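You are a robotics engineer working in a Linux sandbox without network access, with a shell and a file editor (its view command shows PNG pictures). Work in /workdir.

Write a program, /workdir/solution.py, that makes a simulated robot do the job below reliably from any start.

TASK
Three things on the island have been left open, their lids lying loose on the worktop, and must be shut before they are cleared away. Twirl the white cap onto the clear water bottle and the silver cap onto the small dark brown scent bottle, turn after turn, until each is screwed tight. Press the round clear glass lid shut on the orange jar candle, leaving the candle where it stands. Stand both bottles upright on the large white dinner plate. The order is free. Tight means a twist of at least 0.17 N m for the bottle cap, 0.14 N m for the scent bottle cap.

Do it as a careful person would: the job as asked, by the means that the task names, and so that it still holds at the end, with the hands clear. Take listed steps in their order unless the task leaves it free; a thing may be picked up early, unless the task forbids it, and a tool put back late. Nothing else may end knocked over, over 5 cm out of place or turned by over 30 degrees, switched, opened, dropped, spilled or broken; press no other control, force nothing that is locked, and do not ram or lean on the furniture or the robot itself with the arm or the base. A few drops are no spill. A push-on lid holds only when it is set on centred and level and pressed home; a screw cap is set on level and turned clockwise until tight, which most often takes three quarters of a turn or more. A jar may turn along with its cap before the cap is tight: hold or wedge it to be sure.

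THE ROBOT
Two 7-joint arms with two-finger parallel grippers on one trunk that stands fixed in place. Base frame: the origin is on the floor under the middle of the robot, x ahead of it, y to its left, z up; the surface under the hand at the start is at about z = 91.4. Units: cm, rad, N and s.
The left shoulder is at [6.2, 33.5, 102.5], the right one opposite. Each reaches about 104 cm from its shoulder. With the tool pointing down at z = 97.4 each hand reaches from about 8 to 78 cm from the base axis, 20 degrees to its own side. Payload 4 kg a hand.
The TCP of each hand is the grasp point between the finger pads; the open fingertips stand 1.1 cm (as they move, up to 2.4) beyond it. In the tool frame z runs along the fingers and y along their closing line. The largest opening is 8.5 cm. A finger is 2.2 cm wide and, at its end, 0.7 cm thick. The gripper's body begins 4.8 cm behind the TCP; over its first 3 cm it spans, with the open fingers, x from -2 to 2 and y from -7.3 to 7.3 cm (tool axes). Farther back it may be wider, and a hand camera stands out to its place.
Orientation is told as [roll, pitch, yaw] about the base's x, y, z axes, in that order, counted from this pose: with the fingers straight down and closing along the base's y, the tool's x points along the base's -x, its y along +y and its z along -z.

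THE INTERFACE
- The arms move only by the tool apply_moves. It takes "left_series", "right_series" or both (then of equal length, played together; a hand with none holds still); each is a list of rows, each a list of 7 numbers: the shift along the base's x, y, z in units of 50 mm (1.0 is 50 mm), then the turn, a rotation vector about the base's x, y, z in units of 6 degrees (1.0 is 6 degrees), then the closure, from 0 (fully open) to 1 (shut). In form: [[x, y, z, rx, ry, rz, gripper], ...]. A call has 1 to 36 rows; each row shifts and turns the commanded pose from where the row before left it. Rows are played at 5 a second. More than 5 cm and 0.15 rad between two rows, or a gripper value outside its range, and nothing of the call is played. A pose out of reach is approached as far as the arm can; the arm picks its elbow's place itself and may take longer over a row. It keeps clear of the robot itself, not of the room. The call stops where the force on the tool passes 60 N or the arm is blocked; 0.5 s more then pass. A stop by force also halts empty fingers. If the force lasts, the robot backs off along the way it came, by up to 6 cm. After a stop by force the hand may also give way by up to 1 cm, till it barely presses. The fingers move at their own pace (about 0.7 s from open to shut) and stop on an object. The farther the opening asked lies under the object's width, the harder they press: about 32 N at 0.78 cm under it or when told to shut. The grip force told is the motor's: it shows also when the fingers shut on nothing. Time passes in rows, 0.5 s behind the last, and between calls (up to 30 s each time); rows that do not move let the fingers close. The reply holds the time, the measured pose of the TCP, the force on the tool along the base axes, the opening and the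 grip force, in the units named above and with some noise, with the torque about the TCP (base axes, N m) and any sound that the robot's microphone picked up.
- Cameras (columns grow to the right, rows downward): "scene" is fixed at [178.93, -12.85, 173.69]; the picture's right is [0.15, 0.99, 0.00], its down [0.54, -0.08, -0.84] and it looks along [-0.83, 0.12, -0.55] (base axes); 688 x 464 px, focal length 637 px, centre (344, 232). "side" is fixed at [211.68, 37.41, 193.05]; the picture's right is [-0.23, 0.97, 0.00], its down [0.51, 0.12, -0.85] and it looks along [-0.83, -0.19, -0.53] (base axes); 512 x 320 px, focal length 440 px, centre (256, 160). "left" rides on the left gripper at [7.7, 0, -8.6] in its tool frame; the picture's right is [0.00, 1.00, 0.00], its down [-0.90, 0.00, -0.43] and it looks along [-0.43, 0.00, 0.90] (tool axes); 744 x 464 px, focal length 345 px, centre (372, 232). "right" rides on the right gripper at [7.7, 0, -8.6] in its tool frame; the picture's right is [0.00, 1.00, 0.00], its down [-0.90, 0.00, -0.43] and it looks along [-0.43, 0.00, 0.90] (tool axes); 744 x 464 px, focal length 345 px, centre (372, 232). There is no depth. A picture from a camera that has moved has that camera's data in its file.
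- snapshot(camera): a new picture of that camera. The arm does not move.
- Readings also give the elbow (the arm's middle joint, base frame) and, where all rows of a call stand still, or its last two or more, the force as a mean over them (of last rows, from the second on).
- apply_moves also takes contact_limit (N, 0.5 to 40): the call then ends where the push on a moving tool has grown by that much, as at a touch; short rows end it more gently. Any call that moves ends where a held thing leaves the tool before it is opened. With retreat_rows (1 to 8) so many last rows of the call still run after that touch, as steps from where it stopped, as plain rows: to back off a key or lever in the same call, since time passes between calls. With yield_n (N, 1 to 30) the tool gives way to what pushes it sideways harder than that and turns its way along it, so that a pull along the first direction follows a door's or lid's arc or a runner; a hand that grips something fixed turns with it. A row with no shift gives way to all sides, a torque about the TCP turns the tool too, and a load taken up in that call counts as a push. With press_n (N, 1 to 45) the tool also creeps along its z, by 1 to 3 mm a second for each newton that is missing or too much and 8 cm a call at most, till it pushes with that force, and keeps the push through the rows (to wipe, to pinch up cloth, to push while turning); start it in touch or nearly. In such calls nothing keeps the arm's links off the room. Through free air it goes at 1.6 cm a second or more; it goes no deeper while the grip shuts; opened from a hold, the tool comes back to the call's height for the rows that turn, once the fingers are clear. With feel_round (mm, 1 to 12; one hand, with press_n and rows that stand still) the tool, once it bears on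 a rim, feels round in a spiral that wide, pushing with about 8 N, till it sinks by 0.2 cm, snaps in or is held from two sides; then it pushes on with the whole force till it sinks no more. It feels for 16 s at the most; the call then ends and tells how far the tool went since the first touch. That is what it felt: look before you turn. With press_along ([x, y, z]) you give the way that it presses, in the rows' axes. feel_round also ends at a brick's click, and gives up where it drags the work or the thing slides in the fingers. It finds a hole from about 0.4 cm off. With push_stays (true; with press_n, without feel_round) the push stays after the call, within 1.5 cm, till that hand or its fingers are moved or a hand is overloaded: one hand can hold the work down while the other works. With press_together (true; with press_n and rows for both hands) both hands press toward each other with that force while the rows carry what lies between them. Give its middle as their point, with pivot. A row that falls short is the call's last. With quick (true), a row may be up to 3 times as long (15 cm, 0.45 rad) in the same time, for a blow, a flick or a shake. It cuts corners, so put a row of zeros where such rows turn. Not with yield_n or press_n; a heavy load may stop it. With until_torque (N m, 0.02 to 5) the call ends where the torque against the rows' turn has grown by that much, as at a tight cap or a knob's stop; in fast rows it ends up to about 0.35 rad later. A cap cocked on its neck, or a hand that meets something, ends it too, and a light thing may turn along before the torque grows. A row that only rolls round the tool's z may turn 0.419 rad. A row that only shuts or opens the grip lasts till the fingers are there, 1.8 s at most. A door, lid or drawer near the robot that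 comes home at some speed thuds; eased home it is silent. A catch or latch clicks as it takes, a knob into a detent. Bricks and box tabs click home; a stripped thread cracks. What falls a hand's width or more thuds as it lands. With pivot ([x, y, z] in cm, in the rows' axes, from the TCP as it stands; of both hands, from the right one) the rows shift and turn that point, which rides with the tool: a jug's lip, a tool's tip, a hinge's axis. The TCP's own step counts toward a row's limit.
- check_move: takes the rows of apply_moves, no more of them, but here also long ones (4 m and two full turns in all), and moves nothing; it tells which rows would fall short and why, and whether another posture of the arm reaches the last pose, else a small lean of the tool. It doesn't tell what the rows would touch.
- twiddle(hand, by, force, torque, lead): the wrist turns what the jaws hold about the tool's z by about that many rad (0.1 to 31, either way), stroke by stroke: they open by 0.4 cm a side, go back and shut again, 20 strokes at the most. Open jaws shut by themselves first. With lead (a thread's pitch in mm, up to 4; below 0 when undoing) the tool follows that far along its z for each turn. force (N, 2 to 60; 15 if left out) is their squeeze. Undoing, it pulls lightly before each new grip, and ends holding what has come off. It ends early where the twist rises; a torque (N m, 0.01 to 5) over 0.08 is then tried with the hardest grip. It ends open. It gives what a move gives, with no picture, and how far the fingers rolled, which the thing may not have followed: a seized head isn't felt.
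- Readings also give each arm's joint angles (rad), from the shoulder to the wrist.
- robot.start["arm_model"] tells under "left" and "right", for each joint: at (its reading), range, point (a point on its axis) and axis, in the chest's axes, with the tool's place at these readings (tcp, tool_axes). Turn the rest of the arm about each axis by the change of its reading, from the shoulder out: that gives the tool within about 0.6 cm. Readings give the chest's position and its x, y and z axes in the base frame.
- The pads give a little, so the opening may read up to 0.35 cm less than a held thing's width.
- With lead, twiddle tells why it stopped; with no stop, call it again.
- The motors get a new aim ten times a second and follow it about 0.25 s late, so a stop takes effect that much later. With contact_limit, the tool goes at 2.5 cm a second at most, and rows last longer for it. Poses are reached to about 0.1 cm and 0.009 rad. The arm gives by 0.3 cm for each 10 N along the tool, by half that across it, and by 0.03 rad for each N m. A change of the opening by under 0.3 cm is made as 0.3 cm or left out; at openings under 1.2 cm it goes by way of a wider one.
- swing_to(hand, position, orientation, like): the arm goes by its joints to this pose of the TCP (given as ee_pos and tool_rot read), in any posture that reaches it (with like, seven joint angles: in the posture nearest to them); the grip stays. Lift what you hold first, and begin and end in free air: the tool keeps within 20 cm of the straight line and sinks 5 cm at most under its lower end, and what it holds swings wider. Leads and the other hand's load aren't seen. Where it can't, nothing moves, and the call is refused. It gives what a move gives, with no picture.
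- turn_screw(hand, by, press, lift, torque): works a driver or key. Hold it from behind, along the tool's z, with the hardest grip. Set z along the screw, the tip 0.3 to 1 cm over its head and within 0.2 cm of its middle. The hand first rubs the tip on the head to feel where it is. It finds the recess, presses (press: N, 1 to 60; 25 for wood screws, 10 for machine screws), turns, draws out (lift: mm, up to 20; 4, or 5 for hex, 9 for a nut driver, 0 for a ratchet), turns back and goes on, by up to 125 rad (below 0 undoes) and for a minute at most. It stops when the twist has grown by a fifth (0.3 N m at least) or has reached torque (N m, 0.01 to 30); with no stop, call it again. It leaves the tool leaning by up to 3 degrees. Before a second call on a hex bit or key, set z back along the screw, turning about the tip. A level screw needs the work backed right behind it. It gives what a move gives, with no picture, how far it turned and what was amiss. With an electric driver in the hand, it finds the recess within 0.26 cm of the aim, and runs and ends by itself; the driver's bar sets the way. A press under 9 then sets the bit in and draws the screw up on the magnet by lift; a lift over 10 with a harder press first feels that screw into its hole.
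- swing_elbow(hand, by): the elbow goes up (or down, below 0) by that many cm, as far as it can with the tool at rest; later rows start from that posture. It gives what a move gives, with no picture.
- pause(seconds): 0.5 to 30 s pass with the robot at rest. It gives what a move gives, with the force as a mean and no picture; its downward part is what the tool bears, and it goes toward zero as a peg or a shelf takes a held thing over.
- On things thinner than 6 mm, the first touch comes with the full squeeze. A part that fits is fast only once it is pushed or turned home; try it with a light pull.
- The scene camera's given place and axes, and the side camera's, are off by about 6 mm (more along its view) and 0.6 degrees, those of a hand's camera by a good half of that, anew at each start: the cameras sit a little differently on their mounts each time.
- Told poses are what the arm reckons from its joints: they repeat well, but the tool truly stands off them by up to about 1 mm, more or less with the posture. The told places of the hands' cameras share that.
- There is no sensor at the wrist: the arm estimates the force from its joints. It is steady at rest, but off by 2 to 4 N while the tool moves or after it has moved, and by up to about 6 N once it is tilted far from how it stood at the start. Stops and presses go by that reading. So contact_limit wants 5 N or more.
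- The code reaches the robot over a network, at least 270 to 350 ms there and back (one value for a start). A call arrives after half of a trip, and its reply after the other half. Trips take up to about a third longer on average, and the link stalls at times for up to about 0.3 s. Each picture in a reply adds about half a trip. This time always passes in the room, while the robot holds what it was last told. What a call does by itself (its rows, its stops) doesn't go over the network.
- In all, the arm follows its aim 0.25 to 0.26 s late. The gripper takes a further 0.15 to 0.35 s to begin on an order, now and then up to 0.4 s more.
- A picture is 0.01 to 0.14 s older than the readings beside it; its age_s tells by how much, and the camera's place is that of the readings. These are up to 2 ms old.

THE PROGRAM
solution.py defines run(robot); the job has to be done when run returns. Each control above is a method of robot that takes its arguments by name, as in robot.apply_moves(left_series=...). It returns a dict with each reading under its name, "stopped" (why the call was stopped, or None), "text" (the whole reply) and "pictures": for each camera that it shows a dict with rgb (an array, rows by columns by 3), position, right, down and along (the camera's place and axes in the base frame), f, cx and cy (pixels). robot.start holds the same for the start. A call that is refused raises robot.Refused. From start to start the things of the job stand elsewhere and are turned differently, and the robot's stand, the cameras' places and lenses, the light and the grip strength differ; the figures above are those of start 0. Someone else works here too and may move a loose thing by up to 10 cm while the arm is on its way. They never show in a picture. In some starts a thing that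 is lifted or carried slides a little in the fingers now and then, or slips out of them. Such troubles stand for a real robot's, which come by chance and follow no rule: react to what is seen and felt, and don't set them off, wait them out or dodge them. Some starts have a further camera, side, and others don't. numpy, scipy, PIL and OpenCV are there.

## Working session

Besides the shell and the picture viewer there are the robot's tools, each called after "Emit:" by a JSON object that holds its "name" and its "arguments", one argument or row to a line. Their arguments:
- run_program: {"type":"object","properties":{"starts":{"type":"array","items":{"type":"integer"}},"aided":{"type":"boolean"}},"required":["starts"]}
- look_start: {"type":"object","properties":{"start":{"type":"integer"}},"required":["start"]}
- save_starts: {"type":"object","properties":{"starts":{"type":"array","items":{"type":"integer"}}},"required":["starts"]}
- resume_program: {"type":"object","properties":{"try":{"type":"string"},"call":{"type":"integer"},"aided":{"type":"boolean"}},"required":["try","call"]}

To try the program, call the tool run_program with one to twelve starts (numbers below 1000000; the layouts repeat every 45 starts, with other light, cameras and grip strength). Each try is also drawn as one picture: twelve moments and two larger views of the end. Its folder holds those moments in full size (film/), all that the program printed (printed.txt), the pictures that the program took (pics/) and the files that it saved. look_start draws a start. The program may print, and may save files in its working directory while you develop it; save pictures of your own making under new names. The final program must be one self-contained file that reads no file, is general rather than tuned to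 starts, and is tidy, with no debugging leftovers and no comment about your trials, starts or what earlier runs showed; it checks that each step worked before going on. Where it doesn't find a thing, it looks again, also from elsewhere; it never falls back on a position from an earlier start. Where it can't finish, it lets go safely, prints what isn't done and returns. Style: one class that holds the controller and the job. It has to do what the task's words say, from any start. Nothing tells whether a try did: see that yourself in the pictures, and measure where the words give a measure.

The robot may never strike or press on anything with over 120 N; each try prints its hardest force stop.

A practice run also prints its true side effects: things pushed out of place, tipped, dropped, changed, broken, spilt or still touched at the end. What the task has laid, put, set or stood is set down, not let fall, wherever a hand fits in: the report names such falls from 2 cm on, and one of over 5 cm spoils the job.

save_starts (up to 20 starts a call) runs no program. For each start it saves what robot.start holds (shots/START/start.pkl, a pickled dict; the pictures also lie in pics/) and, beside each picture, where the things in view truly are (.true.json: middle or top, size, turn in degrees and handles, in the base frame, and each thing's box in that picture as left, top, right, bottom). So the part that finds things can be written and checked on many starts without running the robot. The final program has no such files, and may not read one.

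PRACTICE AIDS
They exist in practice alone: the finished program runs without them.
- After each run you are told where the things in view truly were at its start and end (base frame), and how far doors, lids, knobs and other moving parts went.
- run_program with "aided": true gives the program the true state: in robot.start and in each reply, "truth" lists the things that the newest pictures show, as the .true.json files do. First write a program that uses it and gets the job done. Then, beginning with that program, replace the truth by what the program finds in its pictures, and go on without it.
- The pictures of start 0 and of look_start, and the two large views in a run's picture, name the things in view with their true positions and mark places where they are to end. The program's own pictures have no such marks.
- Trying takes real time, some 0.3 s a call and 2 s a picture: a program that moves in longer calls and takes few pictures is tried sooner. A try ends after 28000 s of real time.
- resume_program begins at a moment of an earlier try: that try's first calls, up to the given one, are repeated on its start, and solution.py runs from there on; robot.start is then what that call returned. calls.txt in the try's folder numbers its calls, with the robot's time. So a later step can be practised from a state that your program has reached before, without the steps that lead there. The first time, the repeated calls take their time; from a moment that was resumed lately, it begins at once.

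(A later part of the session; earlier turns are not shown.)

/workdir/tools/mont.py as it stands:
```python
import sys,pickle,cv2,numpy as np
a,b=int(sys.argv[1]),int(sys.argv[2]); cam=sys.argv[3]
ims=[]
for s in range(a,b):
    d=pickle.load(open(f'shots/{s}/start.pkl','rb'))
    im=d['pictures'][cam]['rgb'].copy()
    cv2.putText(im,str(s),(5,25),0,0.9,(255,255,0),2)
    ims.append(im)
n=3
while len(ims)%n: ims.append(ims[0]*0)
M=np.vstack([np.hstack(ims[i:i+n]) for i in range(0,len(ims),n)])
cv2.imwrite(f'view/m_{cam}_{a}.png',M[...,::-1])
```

View /workdir/view/m_scene_0.png

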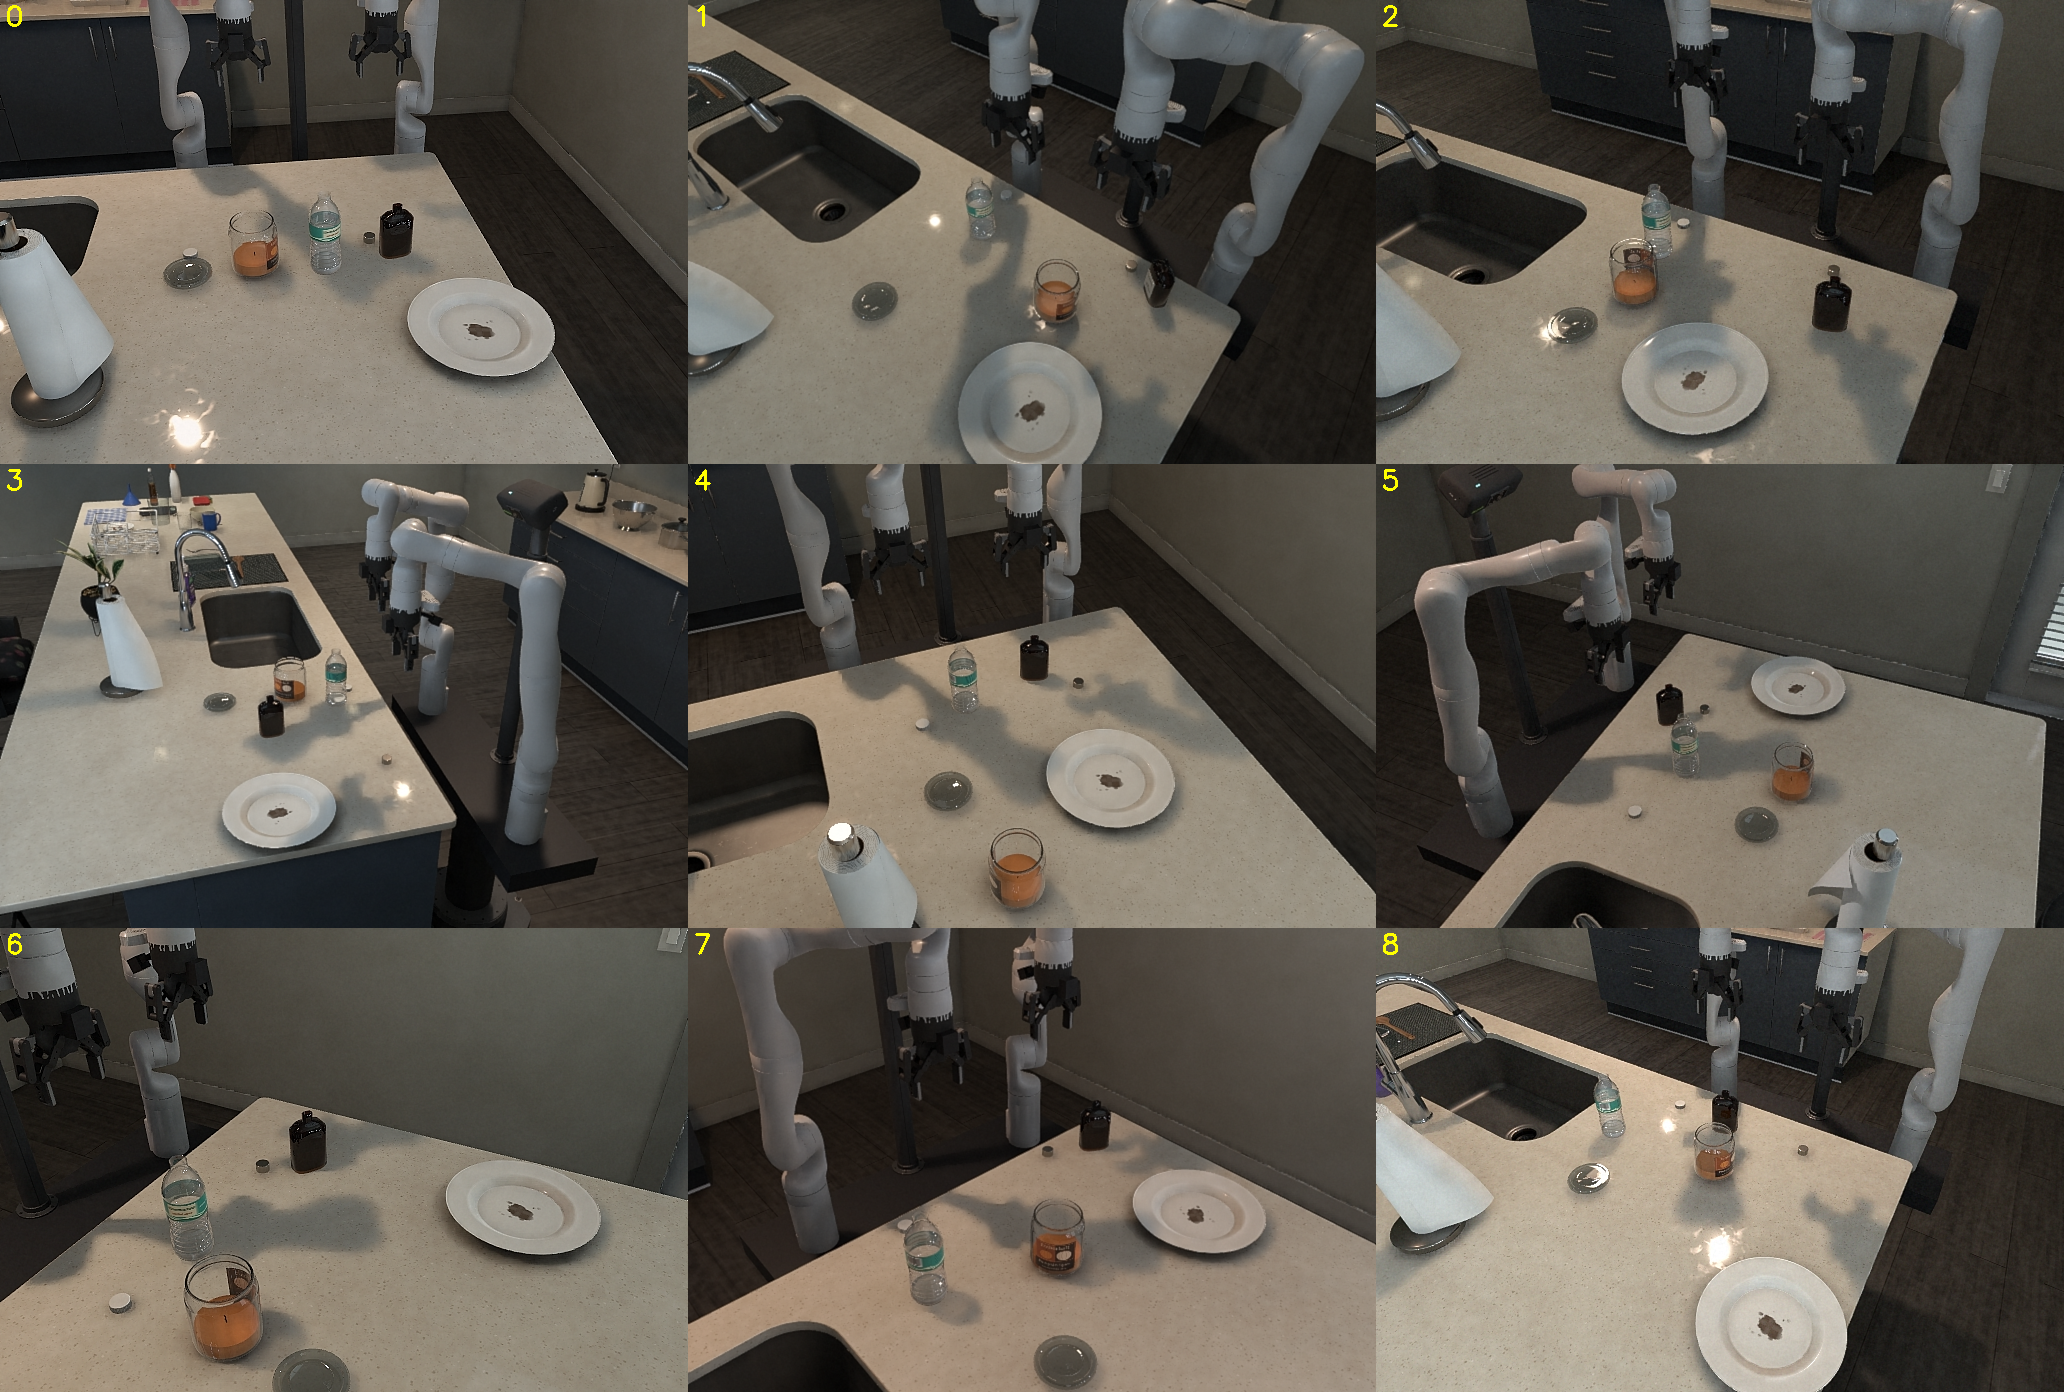

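```bash
cd /workdir; grep -l "candle lid" shots/*/pics/*.true.json | head -40; python3 - <<'E'
import json,glob
for s in range(60):
    for f in glob.glob(f'shots/{s}/pics/*.true.json'):
        for t in json.load(open(f))['things']:
            if t['name']=='candle lid': print(s,f,t)
E
python3 tools/mont.py 18 27 scene; python3 tools/mont.py 27 36 scene; python3 tools/mont.py 36 45 scene
```

```text
shots/35/pics/000_left.true.json
shots/35/pics/000_right.true.json
shots/35/pics/000_scene.true.json
shots/35/pics/000_side.true.json
35 shots/35/pics/000_side.true.json {'name': 'candle lid', 'centre': [70.0, -30.0, 92.5], 'size': [10.1, 10.1, 2.2], 'yaw': -90.0, 'tilt': 0, 'foot_top_z': [91.4, 93.5], 'box': [260, 245, 297, 282]}
35 shots/35/pics/000_scene.true.json {'name': 'candle lid', 'centre': [70.0, -30.0, 92.5], 'size': [10.1, 10.1, 2.2], 'yaw': -90.0, 'tilt': 0, 'foot_top_z': [91.4, 93.5], 'box': [350, 329, 390, 360]}
35 shots/35/pics/000_right.true.json {'name': 'candle lid', 'centre': [70.0, -30.0, 92.5], 'size': [10.1, 10.1, 2.2], 'yaw': -90.0, 'tilt': 0, 'foot_top_z': [91.4, 93.5], 'box': [322, 349, 393, 403]}
35 shots/35/pics/000_left.true.json {'name': 'candle lid', 'centre': [70.0, -30.0, 92.5], 'size': [10.1, 10.1, 2.2], 'yaw': -90.0, 'tilt': 0, 'foot_top_z': [91.4, 93.5], 'box': [65, 351, 140, 403]}
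```

View /workdir/view/m_scene_9.png

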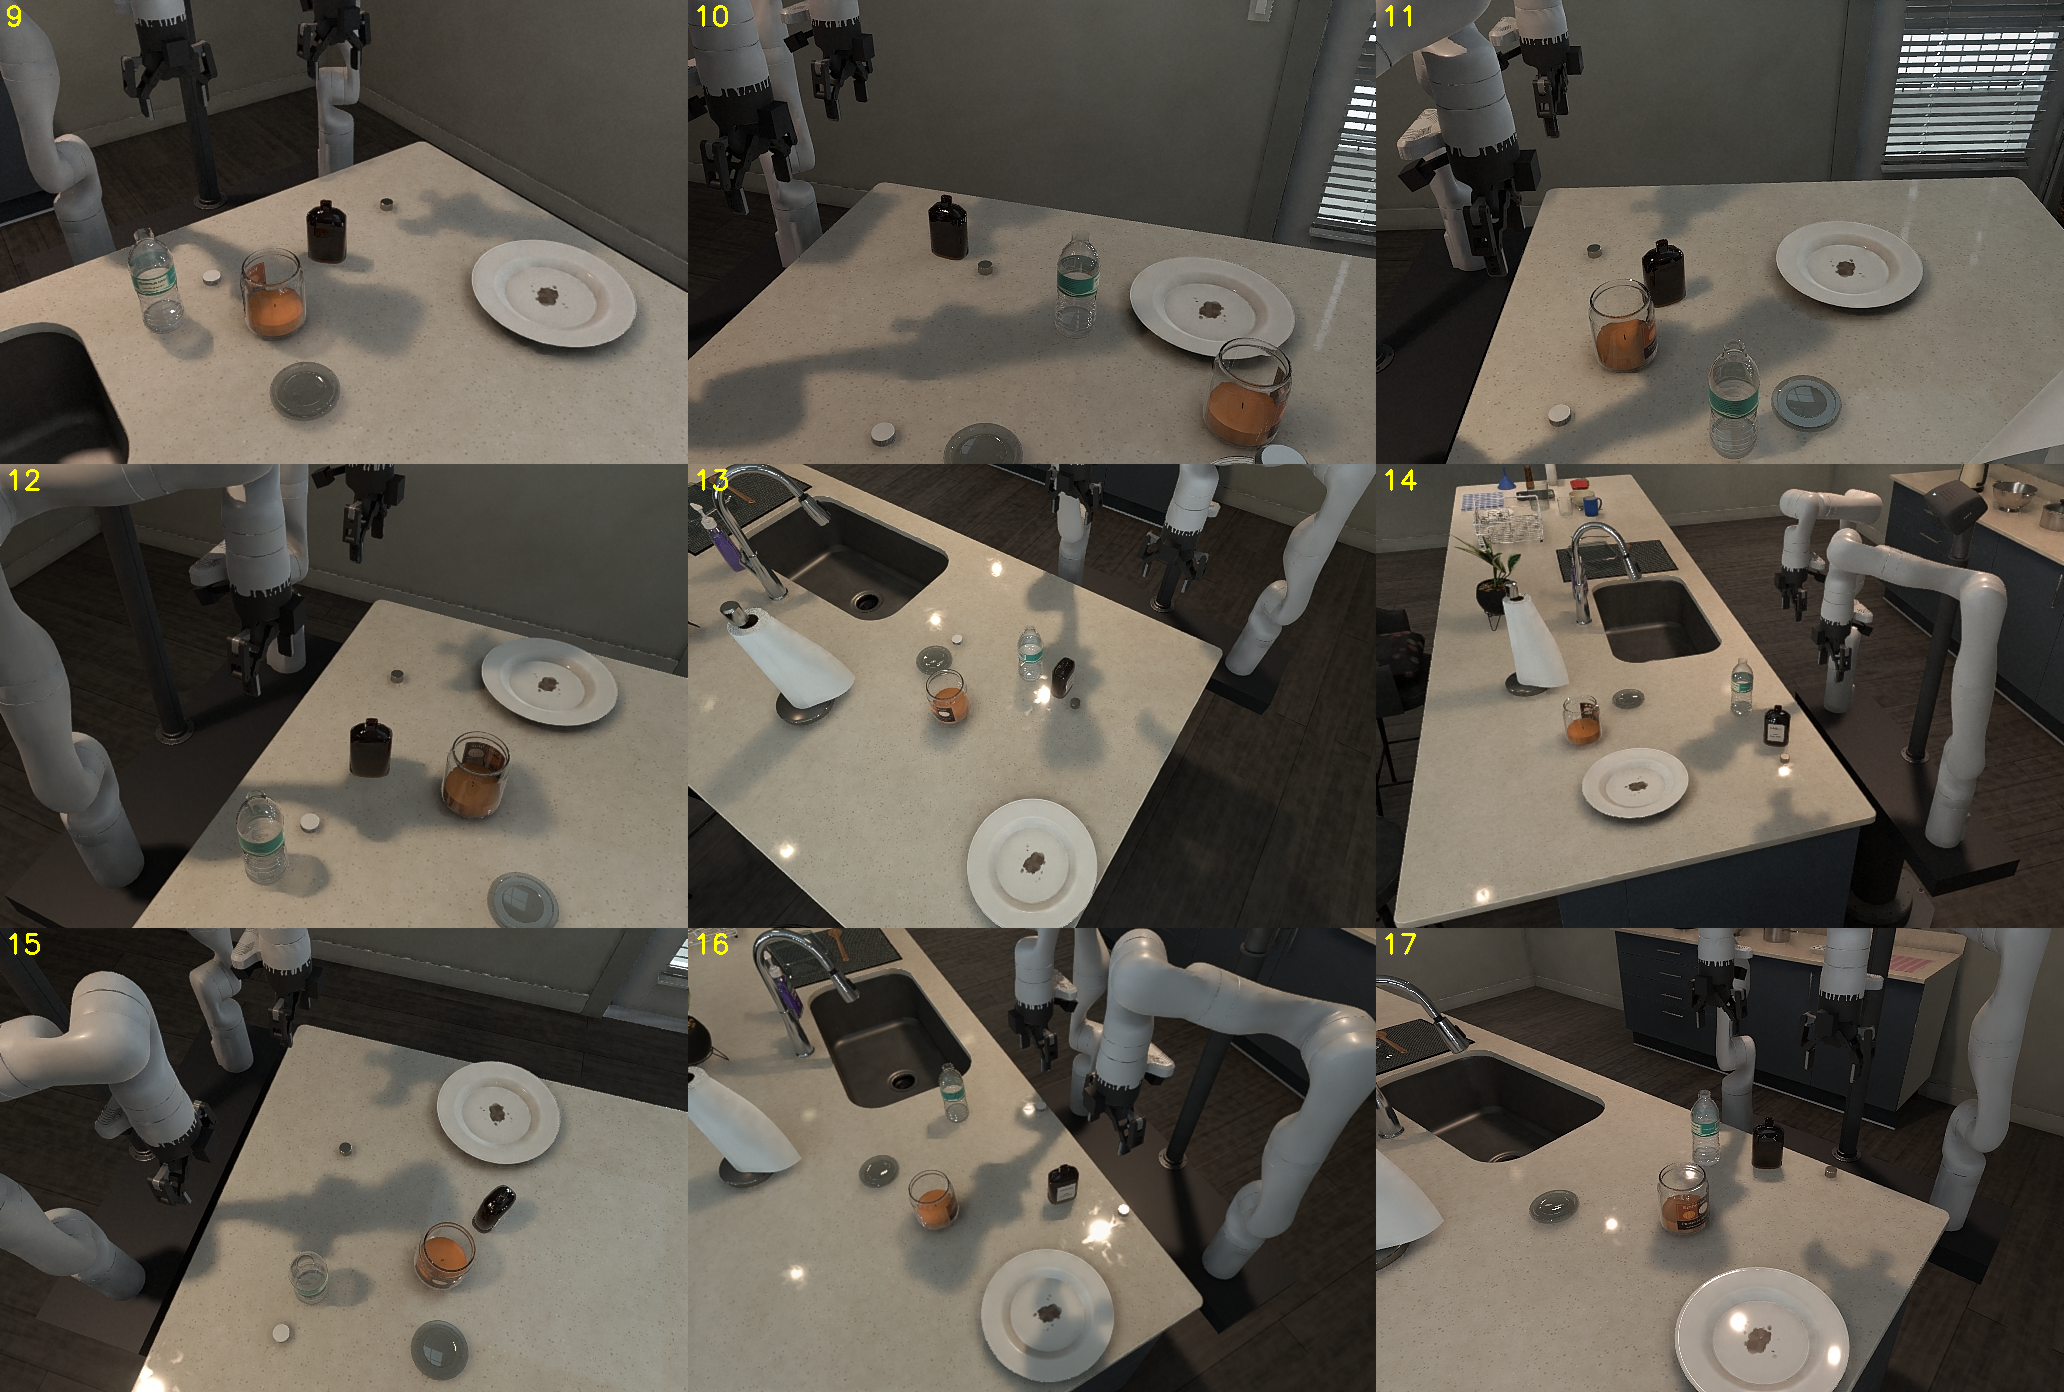

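```bash
cd /workdir; python3 - <<'E'
import pickle,cv2,numpy as np
ims=[]
for s,c,b in [(35,'right',(300,330,420,420)),(0,'right',(220,330,340,420)),(11,'scene',(370,358,490,448)),(9,'scene',(245,345,365,435)),(6,'scene',(165,320,285,410)),(10,'scene',(500,330,620,420))]:
    d=pickle.load(open(f'shots/{s}/start.pkl','rb'))
    im=d['pictures'][c]['rgb'][b[1]:b[3],b[0]:b[2]]
    ims.append(cv2.resize(im,None,fx=5,fy=5,interpolation=cv2.INTER_CUBIC))
cv2.imwrite('view/a.png',np.vstack([np.hstack(ims[:3]),np.hstack(ims[3:])])[...,::-1])
E
```

```text
(no output)
```

View /workdir/view/a.png

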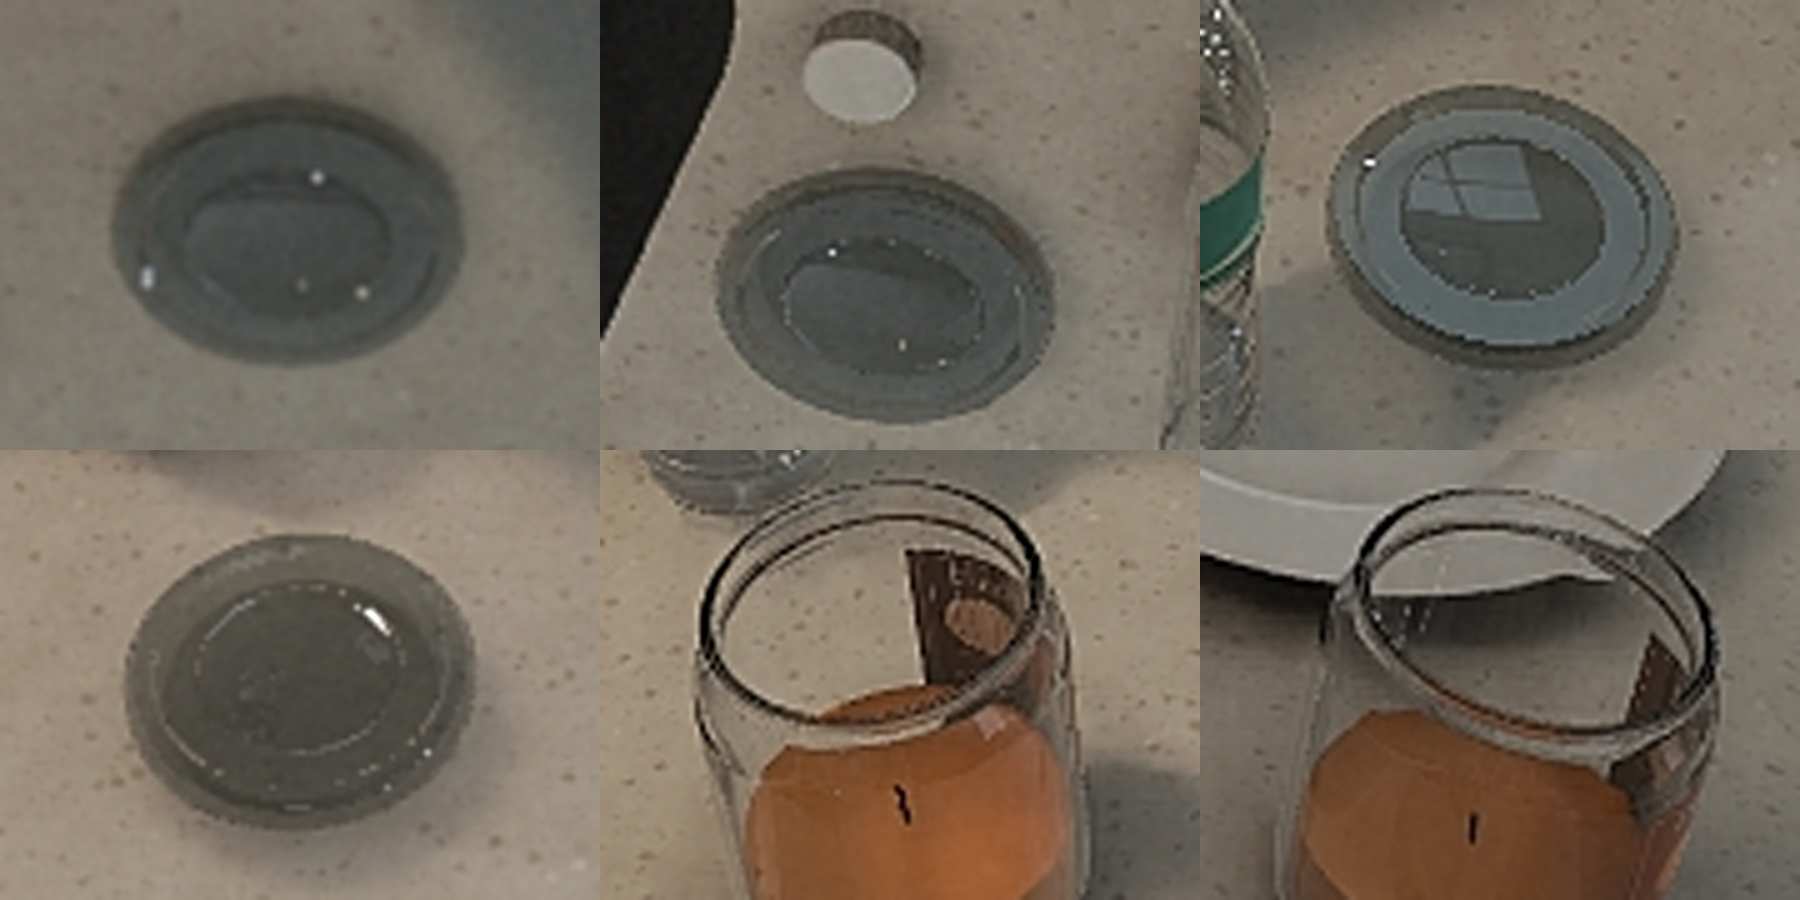

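```bash
cd /workdir; mkdir -p dev; cat > dev/base0.py <<'E'
import numpy as np, pickle, time
from scipy.spatial.transform import Rotation as Rot
R0=np.diag([-1.,1.,-1.])
def rpy2R(r): return Rot.from_euler('xyz',r).as_matrix()@R0
def R2rpy(R): return Rot.from_matrix(R@R0.T).as_euler('xyz')
def frame(az,pitch,roll=0.):
    """tool z points to azimuth az, pitch below the horizon; camera on top at roll 0"""
    z=np.array([np.cos(az)*np.cos(pitch),np.sin(az)*np.cos(pitch),-np.sin(pitch)])
    x=np.array([np.cos(az)*np.sin(pitch),np.sin(az)*np.sin(pitch),np.cos(pitch)])
    R=np.column_stack([x,np.cross(z,x),z])
    return R@Rot.from_rotvec([0,0,roll]).as_matrix()
class B:
    def __init__(s,robot):
        s.r=robot; s.last=robot.start; s.g={'left':0.,'right':0.}; s.n=0
    def pos(s,h): return np.array(s.last[h+'_ee_pos'])
    def R(s,h): return rpy2R(s.last[h+'_tool_rot'])
    def call(s,name,**k):
        t=time.time()
        r=getattr(s.r,name)(**k)
        if 'left_ee_pos' in r: s.last=r
        print('>>',name,{a:b for a,b in k.items() if 'series' not in a},'pics',list(r.get('pictures',{}) or {}),'stopped',r.get('stopped'),'dt %.2f'%(time.time()-t))
        return r
    def move(s,h,p=None,R=None,g=None,step=3.,ast=0.12,**k):
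        p0,Rr=s.pos(h),s.R(h)
        d=np.zeros(3) if p is None else np.array(p)-p0
        w=np.zeros(3) if R is None else Rot.from_matrix(R@Rr.T).as_rotvec()
        if g is not None: s.g[h]=g
        n=max(1,int(np.ceil(max(np.linalg.norm(d)/step,np.linalg.norm(w)/ast))))
        row=list(d/n/5)+list(np.degrees(w)/n/6)+[s.g[h]]
        while n>0:
            r=s.call('apply_moves',**{h+'_series':[row]*min(n,36)},**k); n-=36
            if r['stopped']: break
        return r
    def swing(s,h,p,R,like=None):
        k={} if like is None else {'like':list(like)}
        return s.call('swing_to',hand=h,position=list(map(float,p)),orientation=list(map(float,R2rpy(R))),**k)
    def snap(s,cam,tag=''):
        r=s.call('snapshot',camera=cam)
        s.n+=1
        pickle.dump(r,open(f'snap_{s.n:03d}_{cam}{tag}.pkl','wb'))
        return r
E
cat > dev/e1.py <<'E'
def run(robot):
    b=B(robot)
    print(robot.start.get('truth'))
    print([a for a in dir(robot) if not a.startswith('_')])
    r=b.move('right',[40,-25,125]); print(r['text'], r.keys())
    r=b.swing('right',[45,-30,112],frame(0,np.radians(60))); print(r['text'])
    r=b.snap('right'); print(r['text'],r.keys())
    b.move('right',[55,-30,102],frame(0,np.radians(45)))
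    b.snap('right')
    r=b.move('right',[66,-30,100],frame(0,np.radians(60)));print(r['text'])
    b.snap('right')
    b.move('right',[50,-30,115],frame(0,np.radians(50)))
    r=b.swing('right',[45,-32,106],frame(0,np.radians(35),np.pi*0.98)); print(r['text'])
    b.snap('right')
    r=b.move('right',[56,-32,99],frame(0,np.radians(45),np.pi*0.98),contact_limit=10); print(r['text'])
    b.snap('right')
    b.snap('scene')
E
cat dev/base0.py dev/e1.py > solution.py
```

```text
(no output)
```

Emit:
{"name": "run_program", "arguments": {
  "starts": [0],
  "aided": true
}}

```text
start 0: the program ran to its end; ended at 31 s after 13 calls; force stops 0; side effects: none; picture: runs/004_start0/film.png
truly, at the start (base frame, cm): room scent bottle middle [67.2, 14.8, 97.6], turned -81.0 degrees; jar candle middle [67.3, -15.9, 97.1], turned 164.0 degrees; dinner plate middle [94.8, 24.8, 92.6], turned -100.0 degrees; water bottle middle [70.4, -1.1, 100.5], turned 117.0 degrees; scent bottle cap middle [61.8, 10.0, 92.2], turned -90.0 degrees; bottle cap middle [61.8, -30.0, 92.0], turned -90.0 degrees
truly, at the end (base frame, cm): room scent bottle middle [67.2, 14.8, 97.6], turned -81.0 degrees; jar candle middle [67.3, -15.9, 97.1], turned 164.0 degrees; dinner plate middle [94.8, 24.8, 92.6], turned -100.0 degrees; water bottle middle [70.4, -1.1, 100.5], turned 117.0 degrees; bottle cap middle [61.8, -30.0, 92.0], turned -90.0 degrees; candle lid middle [70.0, -30.0, 92.5], turned -90.0 degrees; scent bottle cap middle [61.8, 10.0, 92.2], turned -90.0 degrees; paper towel middle [93.7, -45.7, 107.1], its own corners [[100.0, -45.9, 93.9], [86.5, -43.8, 93.3], [95.5, -54.1, 116.3], [99.8, -45.8, 121.4]], 20% lying open
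left_elbow: [7.3, 33.0, 144.5]
right_ee_pos: [66.05, -30.12, 100.04]
right_tool_rot: [0.002, 0.52, 3.141]
right_ft_force: [0.2, 0.7, -0.5]
right_ft_torque: [0.05, 0.1, -0.03]
right_opening: 8.53
right_finger_force: 0.0
right_joint angles: [-2.391, -0.696, -1.885, 1.607, -1.031, 0.93, 0.752]
right_elbow: [25.1, -13.31, 134.41]
right joints allow a turn about the tool's z of: [3.84, -2.967]
chest position: [-0.0, 0.02, 102.47]
chest axes: [[1.0, 0.0, 0.0], [0.0, 1.0, 0.0], [0.0, 0.0, 1.0]]
>> snapshot {'camera': 'right'} pics ['right'] stopped None dt 1.10
>> apply_moves {} pics [] stopped None dt 2.47
>> swing_to {'hand': 'right', 'position': [45.0, -32.0, 106.0], 'orientation': [-0.08943493824134885, -0.9571186093769058, 0.10925161695873739]} pics [] stopped None dt 6.91
clock: 23.8
left_ee_pos: [33.51, 17.08, 120.82]
left_tool_rot: [0.0, 0.0, 0.0]
left_ft_force: [-0.5, -1.9, 0.8]
left_ft_torque: [0.38, 0.01, -0.05]
left_opening: 8.53
left_finger_force: 0.0
left_joint angles: [0.424, 0.03, -0.101, 1.309, 0.003, 1.803, 2.618]
left_elbow: [7.3, 33.0, 144.5]
right_ee_pos: [44.98, -32.04, 106.0]
right_tool_rot: [-0.091, -0.96, 0.113]
right_ft_force: [-1.0, 0.9, 0.4]
right_ft_torque: [0.15, 0.24, -0.04]
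right_opening: 8.53
right_finger_force: 0.1
right_joint angles: [-1.124, -0.428, -0.735, 2.485, -1.646, 0.517, -1.417]
right_elbow: [-2.41, -17.21, 140.62]
chest position: [-0.0, 0.02, 102.47]
chest axes: [[1.0, 0.0, 0.0], [0.0, 1.0, 0.0], [0.0, 0.0, 1.0]]
>> snapshot {'camera': 'right'} pics ['right'] stopped None dt 2.07
>> apply_moves {'contact_limit': 10} pics [] stopped None dt 5.43
clock: 30.2
left_ee_pos: [33.51, 17.09, 120.82]
left_tool_rot: [0.0, 0.0, 0.0]
left_ft_force: [0.2, -0.7, 0.2]
left_ft_torque: [0.21, -0.06, -0.01]
left_opening: 8.53
left_finger_force: 0.0
left_joint angles: [0.424, 0.03, -0.101, 1.309, 0.003, 1.803, 2.616]
left_elbow: [7.3, 33.0, 144.5]
right_ee_pos: [56.0, -31.95, 98.98]
right_tool_rot: [-0.063, -0.78, 0.084]
right_ft_force: [-1.9, 0.0, 0.0]
right_ft_torque: [0.22, -0.09, -0.06]
right_opening: 8.53
right_finger_force: 0.1
right_joint angles: [-2.171, -0.38, -1.876, 2.208, -1.648, 0.44, -1.504]
right_elbow: [13.99, -18.89, 141.3]
right joints allow a turn about the tool's z of: [1.571, -4.538]
chest position: [-0.0, 0.02, 102.47]
chest axes: [[1.0, 0.0, 0.0], [0.0, 1.0, 0.0], [0.0, 0.0, 1.0]]
>> snapshot {'camera': 'right'} pics ['right'] stopped None dt 1.47
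>> snapshot {'camera': 'scene'} pics ['scene'] stopped None dt 0.96
```

```bash
cd /workdir; ls -R runs/004_start0 | head -50; head -c 3500 runs/004_start0/printed.txt; cat runs/004_start0/calls.txt | cut -c1-200
```

```text
runs/004_start0:
calls.txt
film
film.png
pics
printed.txt
snap_001_right.pkl
snap_002_right.pkl
snap_003_right.pkl
snap_004_right.pkl
snap_005_right.pkl
snap_006_scene.pkl
solution.py

runs/004_start0/film:
00_0s.png
01_9s.png
02_9s.png
03_17s.png
04_17s.png
05_24s.png
06_24s.png
07_30s.png
08_30s.png
09_31s.png
10_31s.png
11_31s.png

runs/004_start0/pics:
000_left.json
000_left.png
000_right.json
000_right.png
000_scene.json
000_scene.png
000_side.json
000_side.png
004_right.json
004_right.png
006_right.json
006_right.png
008_right.json
008_right.png
013_right.json
013_right.png
016_right.json
016_right.png
017_scene.json
017_scene.png
[{'name': 'room scent bottle', 'centre': [67.2, 14.8, 97.6], 'size': [7.2, 4.5, 12.4], 'yaw': -81.0, 'tilt': 0, 'foot_top_z': [91.4, 103.8]}, {'name': 'jar candle', 'centre': [67.3, -15.9, 97.1], 'size': [10.1, 10.0, 11.3], 'yaw': 164.0, 'tilt': 0, 'foot_top_z': [91.4, 102.7]}, {'name': 'dinner plate', 'centre': [94.8, 24.8, 92.6], 'size': [27.0, 26.6, 2.5], 'yaw': -100.0, 'tilt': 0, 'foot_top_z': [91.4, 93.9]}, {'name': 'water bottle', 'centre': [70.4, -1.1, 100.5], 'size': [6.7, 6.5, 18.3], 'yaw': 117.0, 'tilt': 0, 'foot_top_z': [91.4, 109.7]}, {'name': 'scent bottle cap', 'centre': [61.8, 10.0, 92.2], 'size': [2.7, 2.7, 1.6], 'yaw': -90.0, 'tilt': 0, 'foot_top_z': [91.4, 93.0]}, {'name': 'bottle cap', 'centre': [61.8, -30.0, 92.0], 'size': [3.2, 3.1, 1.2], 'yaw': -90.0, 'tilt': 0, 'foot_top_z': [91.4, 92.6]}]
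['Refused', 'start']
>> apply_moves {} pics [] stopped None dt 2.29
clock: 1.6
left_ee_pos: [33.51, 17.09, 120.83]
left_tool_rot: [0.0, 0.0, 0.0]
left_ft_force: [0.3, -1.0, 0.6]
left_ft_torque: [0.25, 0.0, 0.0]
left_opening: 8.53
left_finger_force: 0.0
left_joint angles: [0.424, 0.03, -0.101, 1.309, 0.003, 1.803, 2.616]
left_elbow: [7.3, 33.0, 144.5]
right_ee_pos: [40.0, -25.04, 125.05]
right_tool_rot: [0.0, 0.002, -0.002]
right_ft_force: [-1.1, 0.9, -0.2]
right_ft_torque: [-0.11, -0.05, 0.13]
right_opening: 8.53
right_finger_force: 0.0
right_joint angles: [0.328, 0.136, 0.133, 1.051, -0.021, 1.958, 2.934]
right_elbow: [11.71, -31.6, 144.2]
right joints allow a turn about the tool's z of: [6.109, -0.175]
chest position: [-0.0, 0.02, 102.47]
chest axes: [[1.0, 0.0, 0.0], [0.0, 1.0, 0.0], [0.0, 0.0, 1.0]] dict_keys(['stopped', 'text', 'clock', 'left_ee_pos', 'left_tool_rot', 'left_ft_force', 'left_ft_torque', 'left_opening', 'left_finger_force', 'left_joint angles', 'left_elbow', 'right_ee_pos', 'right_tool_rot', 'right_ft_force', 'right_ft_torque', 'right_opening', 'right_finger_force', 'right_joint angles', 'right_elbow', "right joints allow a turn about the tool's z of", 'chest position', 'chest axes', 'truth', 'pictures'])
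>> swing_to {'hand': 'right', 'position': [45.0, -30.0, 112.0], 'orientation': [0.0, 0.5235987755982991, 3.141592653589793]} pics [] stopped None dt 7.98
clock: 9.2
left_ee_pos: [33.51, 17.08, 120.82]
left_tool_rot: [0.0, 0.0, 0.0]
left_ft_force: [1.5, -0.4, -1.2]
left_ft_torque: [0.11, 0.32, 0.09]
left_opening: 8.53
left_finger_force: 0.1
left_joint angles: [0.424, 0.03, -0.101, 1.309, 0.003, 1.803, 2.618]
left_elbow: [7.3, 33.0, 144.5]
right_ee_pos: [45.03, -30.01, 111.96]
right_tool_rot: [0.0, 0.522, -3.138]
right_ft_force: [-0.3, 0.3, 0.5]
right_ft_torque: [0.18, 0.22, 0.04]
right_opening: 8.53
right_finger_force: 0.0
right_joint angles: [-1.429, -0.461, -0.942, 1.887, -0.667, 1.105, 0.63]
right_elbow: [2.51, -14.1, 139.9]
chest position: [-0.0, 0.02, 102.47]
chest axes: [[1.0, 0.0, 0.0], [0.0, 1.0, 0.0], [0.0, 0.0, 1.0]]
>> snapshot {'camera': 'right'} pics ['right'] stopped None dt 1.87
taken dict_keys(['stopped', 'text', 'taken', 'truth', 'pictures'])
>> apply_moves {} pics [] stopped None dt 2.06
>> snapshot {'camera': 'right'} pics ['right'] stopped None dt 1.20
>> apply_moves {} pics [] stopped None dt 1.55
clock: 13.8
left_ee_pos: [33.5, 17.09, 120.83]
left_tool_rot: [0.0, 0.0, 0.0]
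left_ft_force: [0.0, 1.0, 0.1]
left_ft_torque: [0.11, 0.13, -0.03]
left_opening: 8.53
left_finger_force: 0.1
left_joint angles: [0.424, 0.03, -0.101, 1.309, 0.003, 1.803, 2.616]
left_elbow: [7.3, 33.0, 144.5]
right_ee_1 1.6 s apply_moves
2 9.2 s swing_to
3 9.5 s snapshot
4 11.7 s apply_moves
5 12.0 s snapshot
6 13.8 s apply_moves
7 14.1 s snapshot
8 16.8 s apply_moves
9 23.8 s swing_to
10 24.1 s snapshot
11 30.2 s apply_moves
12 30.5 s snapshot
13 31.0 s snapshot
```

View /workdir/runs/004_start0/film.png

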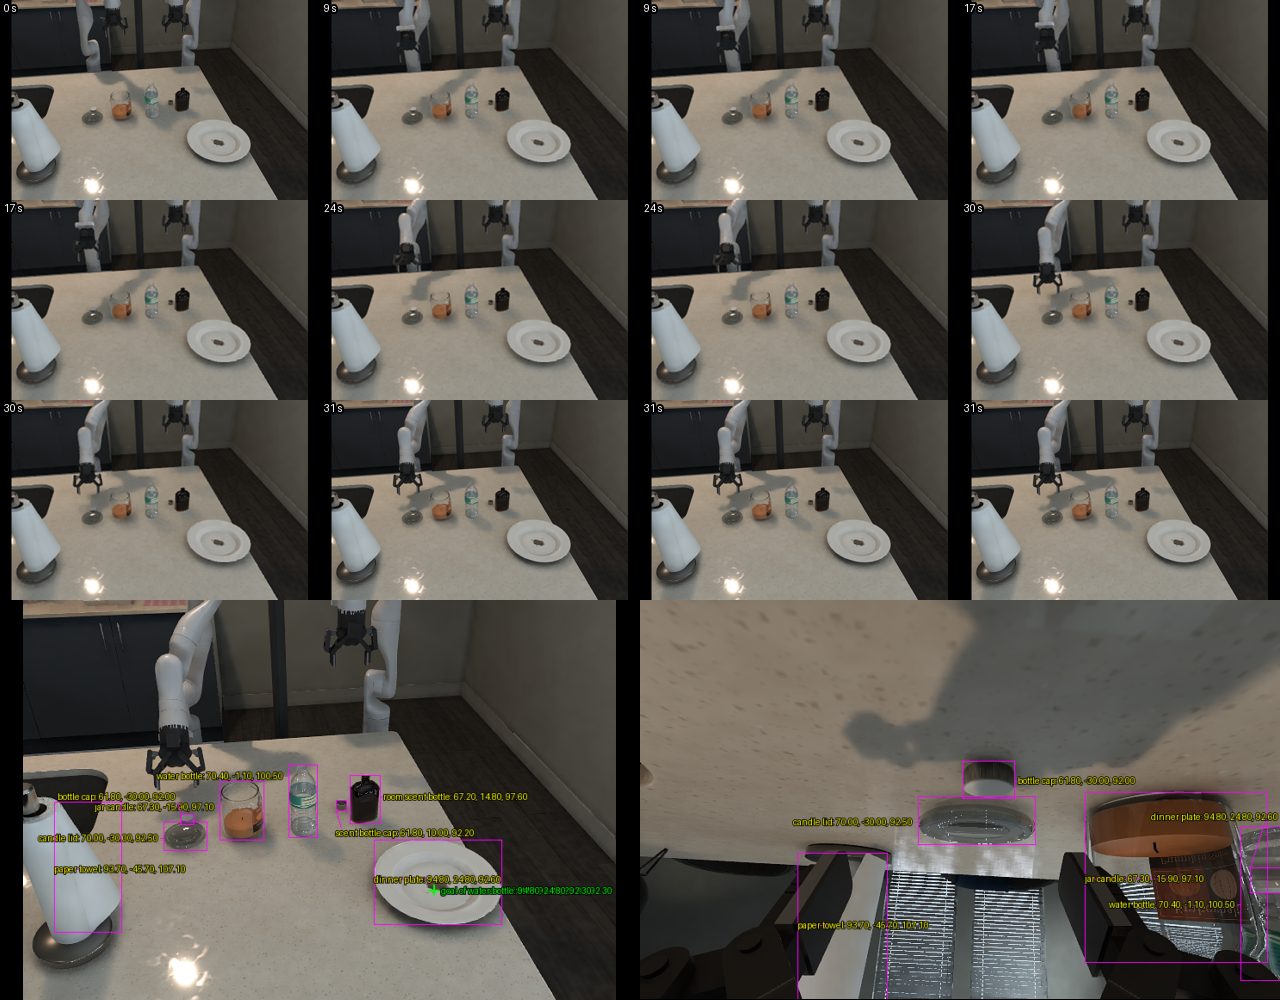

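```bash
cd /workdir; python3 - <<'E'
import cv2,numpy as np
d='runs/004_start0/pics/'
a=cv2.imread(d+'006_right.png');b=cv2.imread(d+'008_right.png');c=cv2.imread(d+'013_right.png')[::-1,::-1];e=cv2.imread(d+'016_right.png')[::-1,::-1]
e2=cv2.resize(e[180:296,240:426],None,fx=4,fy=4,interpolation=cv2.INTER_CUBIC)
cv2.imwrite('view/a.png',np.vstack([np.hstack([a,b]),np.hstack([e,e2])]))
E
```

```text
(no output)
```

View /workdir/view/a.png

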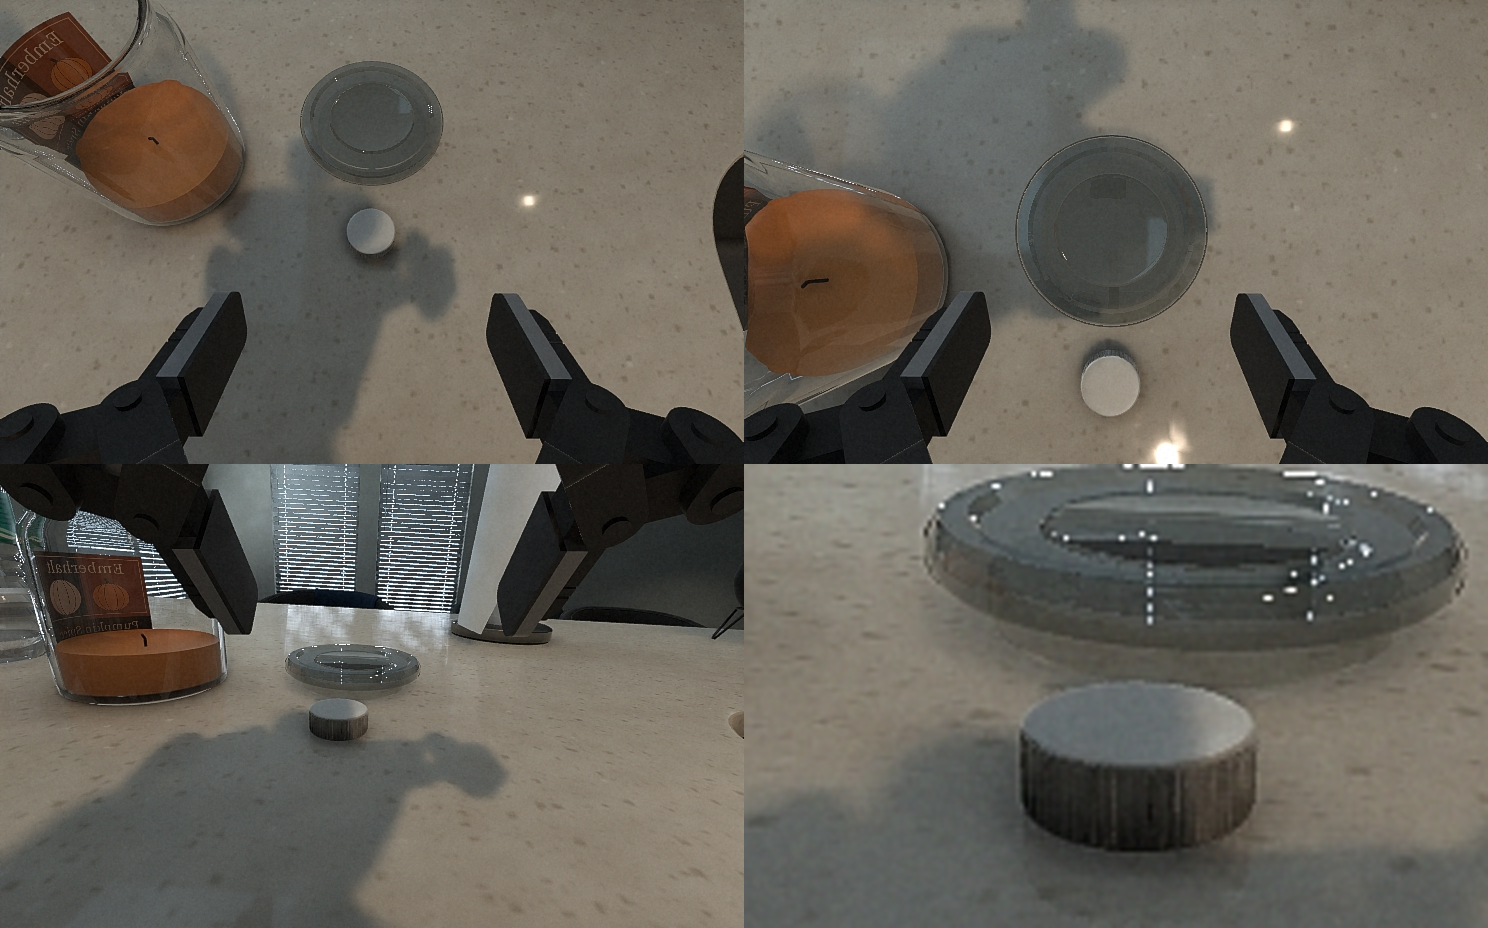

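```bash
cd /workdir; cat > tools/util.py <<'E'
import pickle,cv2,numpy as np,glob
def proj(c,P):
    d=np.asarray(P,float)-c['position']
    z=d@c['along']
    return np.stack([c['cx']+c['f']*(d@c['right'])/z,c['cy']+c['f']*(d@c['down'])/z],-1)
def circ(x,y,z,r,n=90):
    a=np.linspace(0,2*np.pi,n)
    return np.stack([x+r*np.cos(a),y+r*np.sin(a),np.full(n,z)],1)
def load(f):
    d=pickle.load(open(f,'rb')); return list(d['pictures'].values())[0],d
E
python3 - <<'E'
import sys; sys.path.insert(0,'tools')
from util import *
for f in sorted(glob.glob('runs/004_start0/snap*')):
    c,d=load(f); print(f,[t['name'] for t in d['truth']],c['position'])
c,d=load('runs/004_start0/snap_005_right.pkl')
print([t for t in d['truth'] if 'lid' in t['name']])
S=8;x0,y0=315,185
im=cv2.resize(c['rgb'][y0:y0+105,x0:x0+155],None,fx=S,fy=S,interpolation=cv2.INTER_CUBIC)
im=np.clip(im.astype(float)*1.5,0,255).astype(np.uint8)
for (x,y,z,r,col) in [(70,-30,93.55,4.8,(255,0,0)),(70,-30,92.5,5.05,(0,255,0)),(70,-30,91.4,3.9,(0,0,255)),(61.8,-30,92.6,1.55,(255,255,0)),(61.8,-30,91.4,1.55,(255,255,0))]:
    for p in proj(c,circ(x,y,z,r,60)):
        cv2.circle(im,(int((p[0]-x0)*S),int((p[1]-y0)*S)),2,col,-1)
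cv2.imwrite('view/a.png',im[::-1,::-1,::-1])
E
```

```text
runs/004_start0/snap_001_right.pkl ['room scent bottle', 'jar candle', 'dinner plate', 'water bottle', 'bottle cap', 'candle lid', 'scent bottle cap'] [ 47.44 -29.89 123.34]
runs/004_start0/snap_002_right.pkl ['room scent bottle', 'jar candle', 'dinner plate', 'water bottle', 'bottle cap', 'candle lid', 'scent bottle cap', 'paper towel'] [ 54.29 -29.78 113.64]
runs/004_start0/snap_003_right.pkl ['room scent bottle', 'jar candle', 'dinner plate', 'water bottle', 'candle lid', 'bottle cap', 'paper towel', 'paper towel roll', 'paper towel holder', 'scent bottle cap'] [ 68.44 -30.   111.4 ]
runs/004_start0/snap_004_right.pkl ['room scent bottle', 'jar candle', 'dinner plate', 'water bottle', 'bottle cap', 'candle lid', 'scent bottle cap'] [ 33.57 -32.43 104.69]
runs/004_start0/snap_005_right.pkl ['room scent bottle', 'jar candle', 'dinner plate', 'water bottle', 'bottle cap', 'candle lid', 'scent bottle cap', 'paper towel'] [ 44.54 -32.27  99.77]
runs/004_start0/snap_006_scene.pkl ['room scent bottle', 'jar candle', 'dinner plate', 'water bottle', 'bottle cap', 'candle lid', 'scent bottle cap', 'paper towel'] [178.93 -12.85 173.69]
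[{'name': 'candle lid', 'centre': [70.0, -30.0, 92.5], 'size': [10.1, 10.1, 2.2], 'yaw': -90.0, 'tilt': 0, 'foot_top_z': [91.4, 93.5]}]
```

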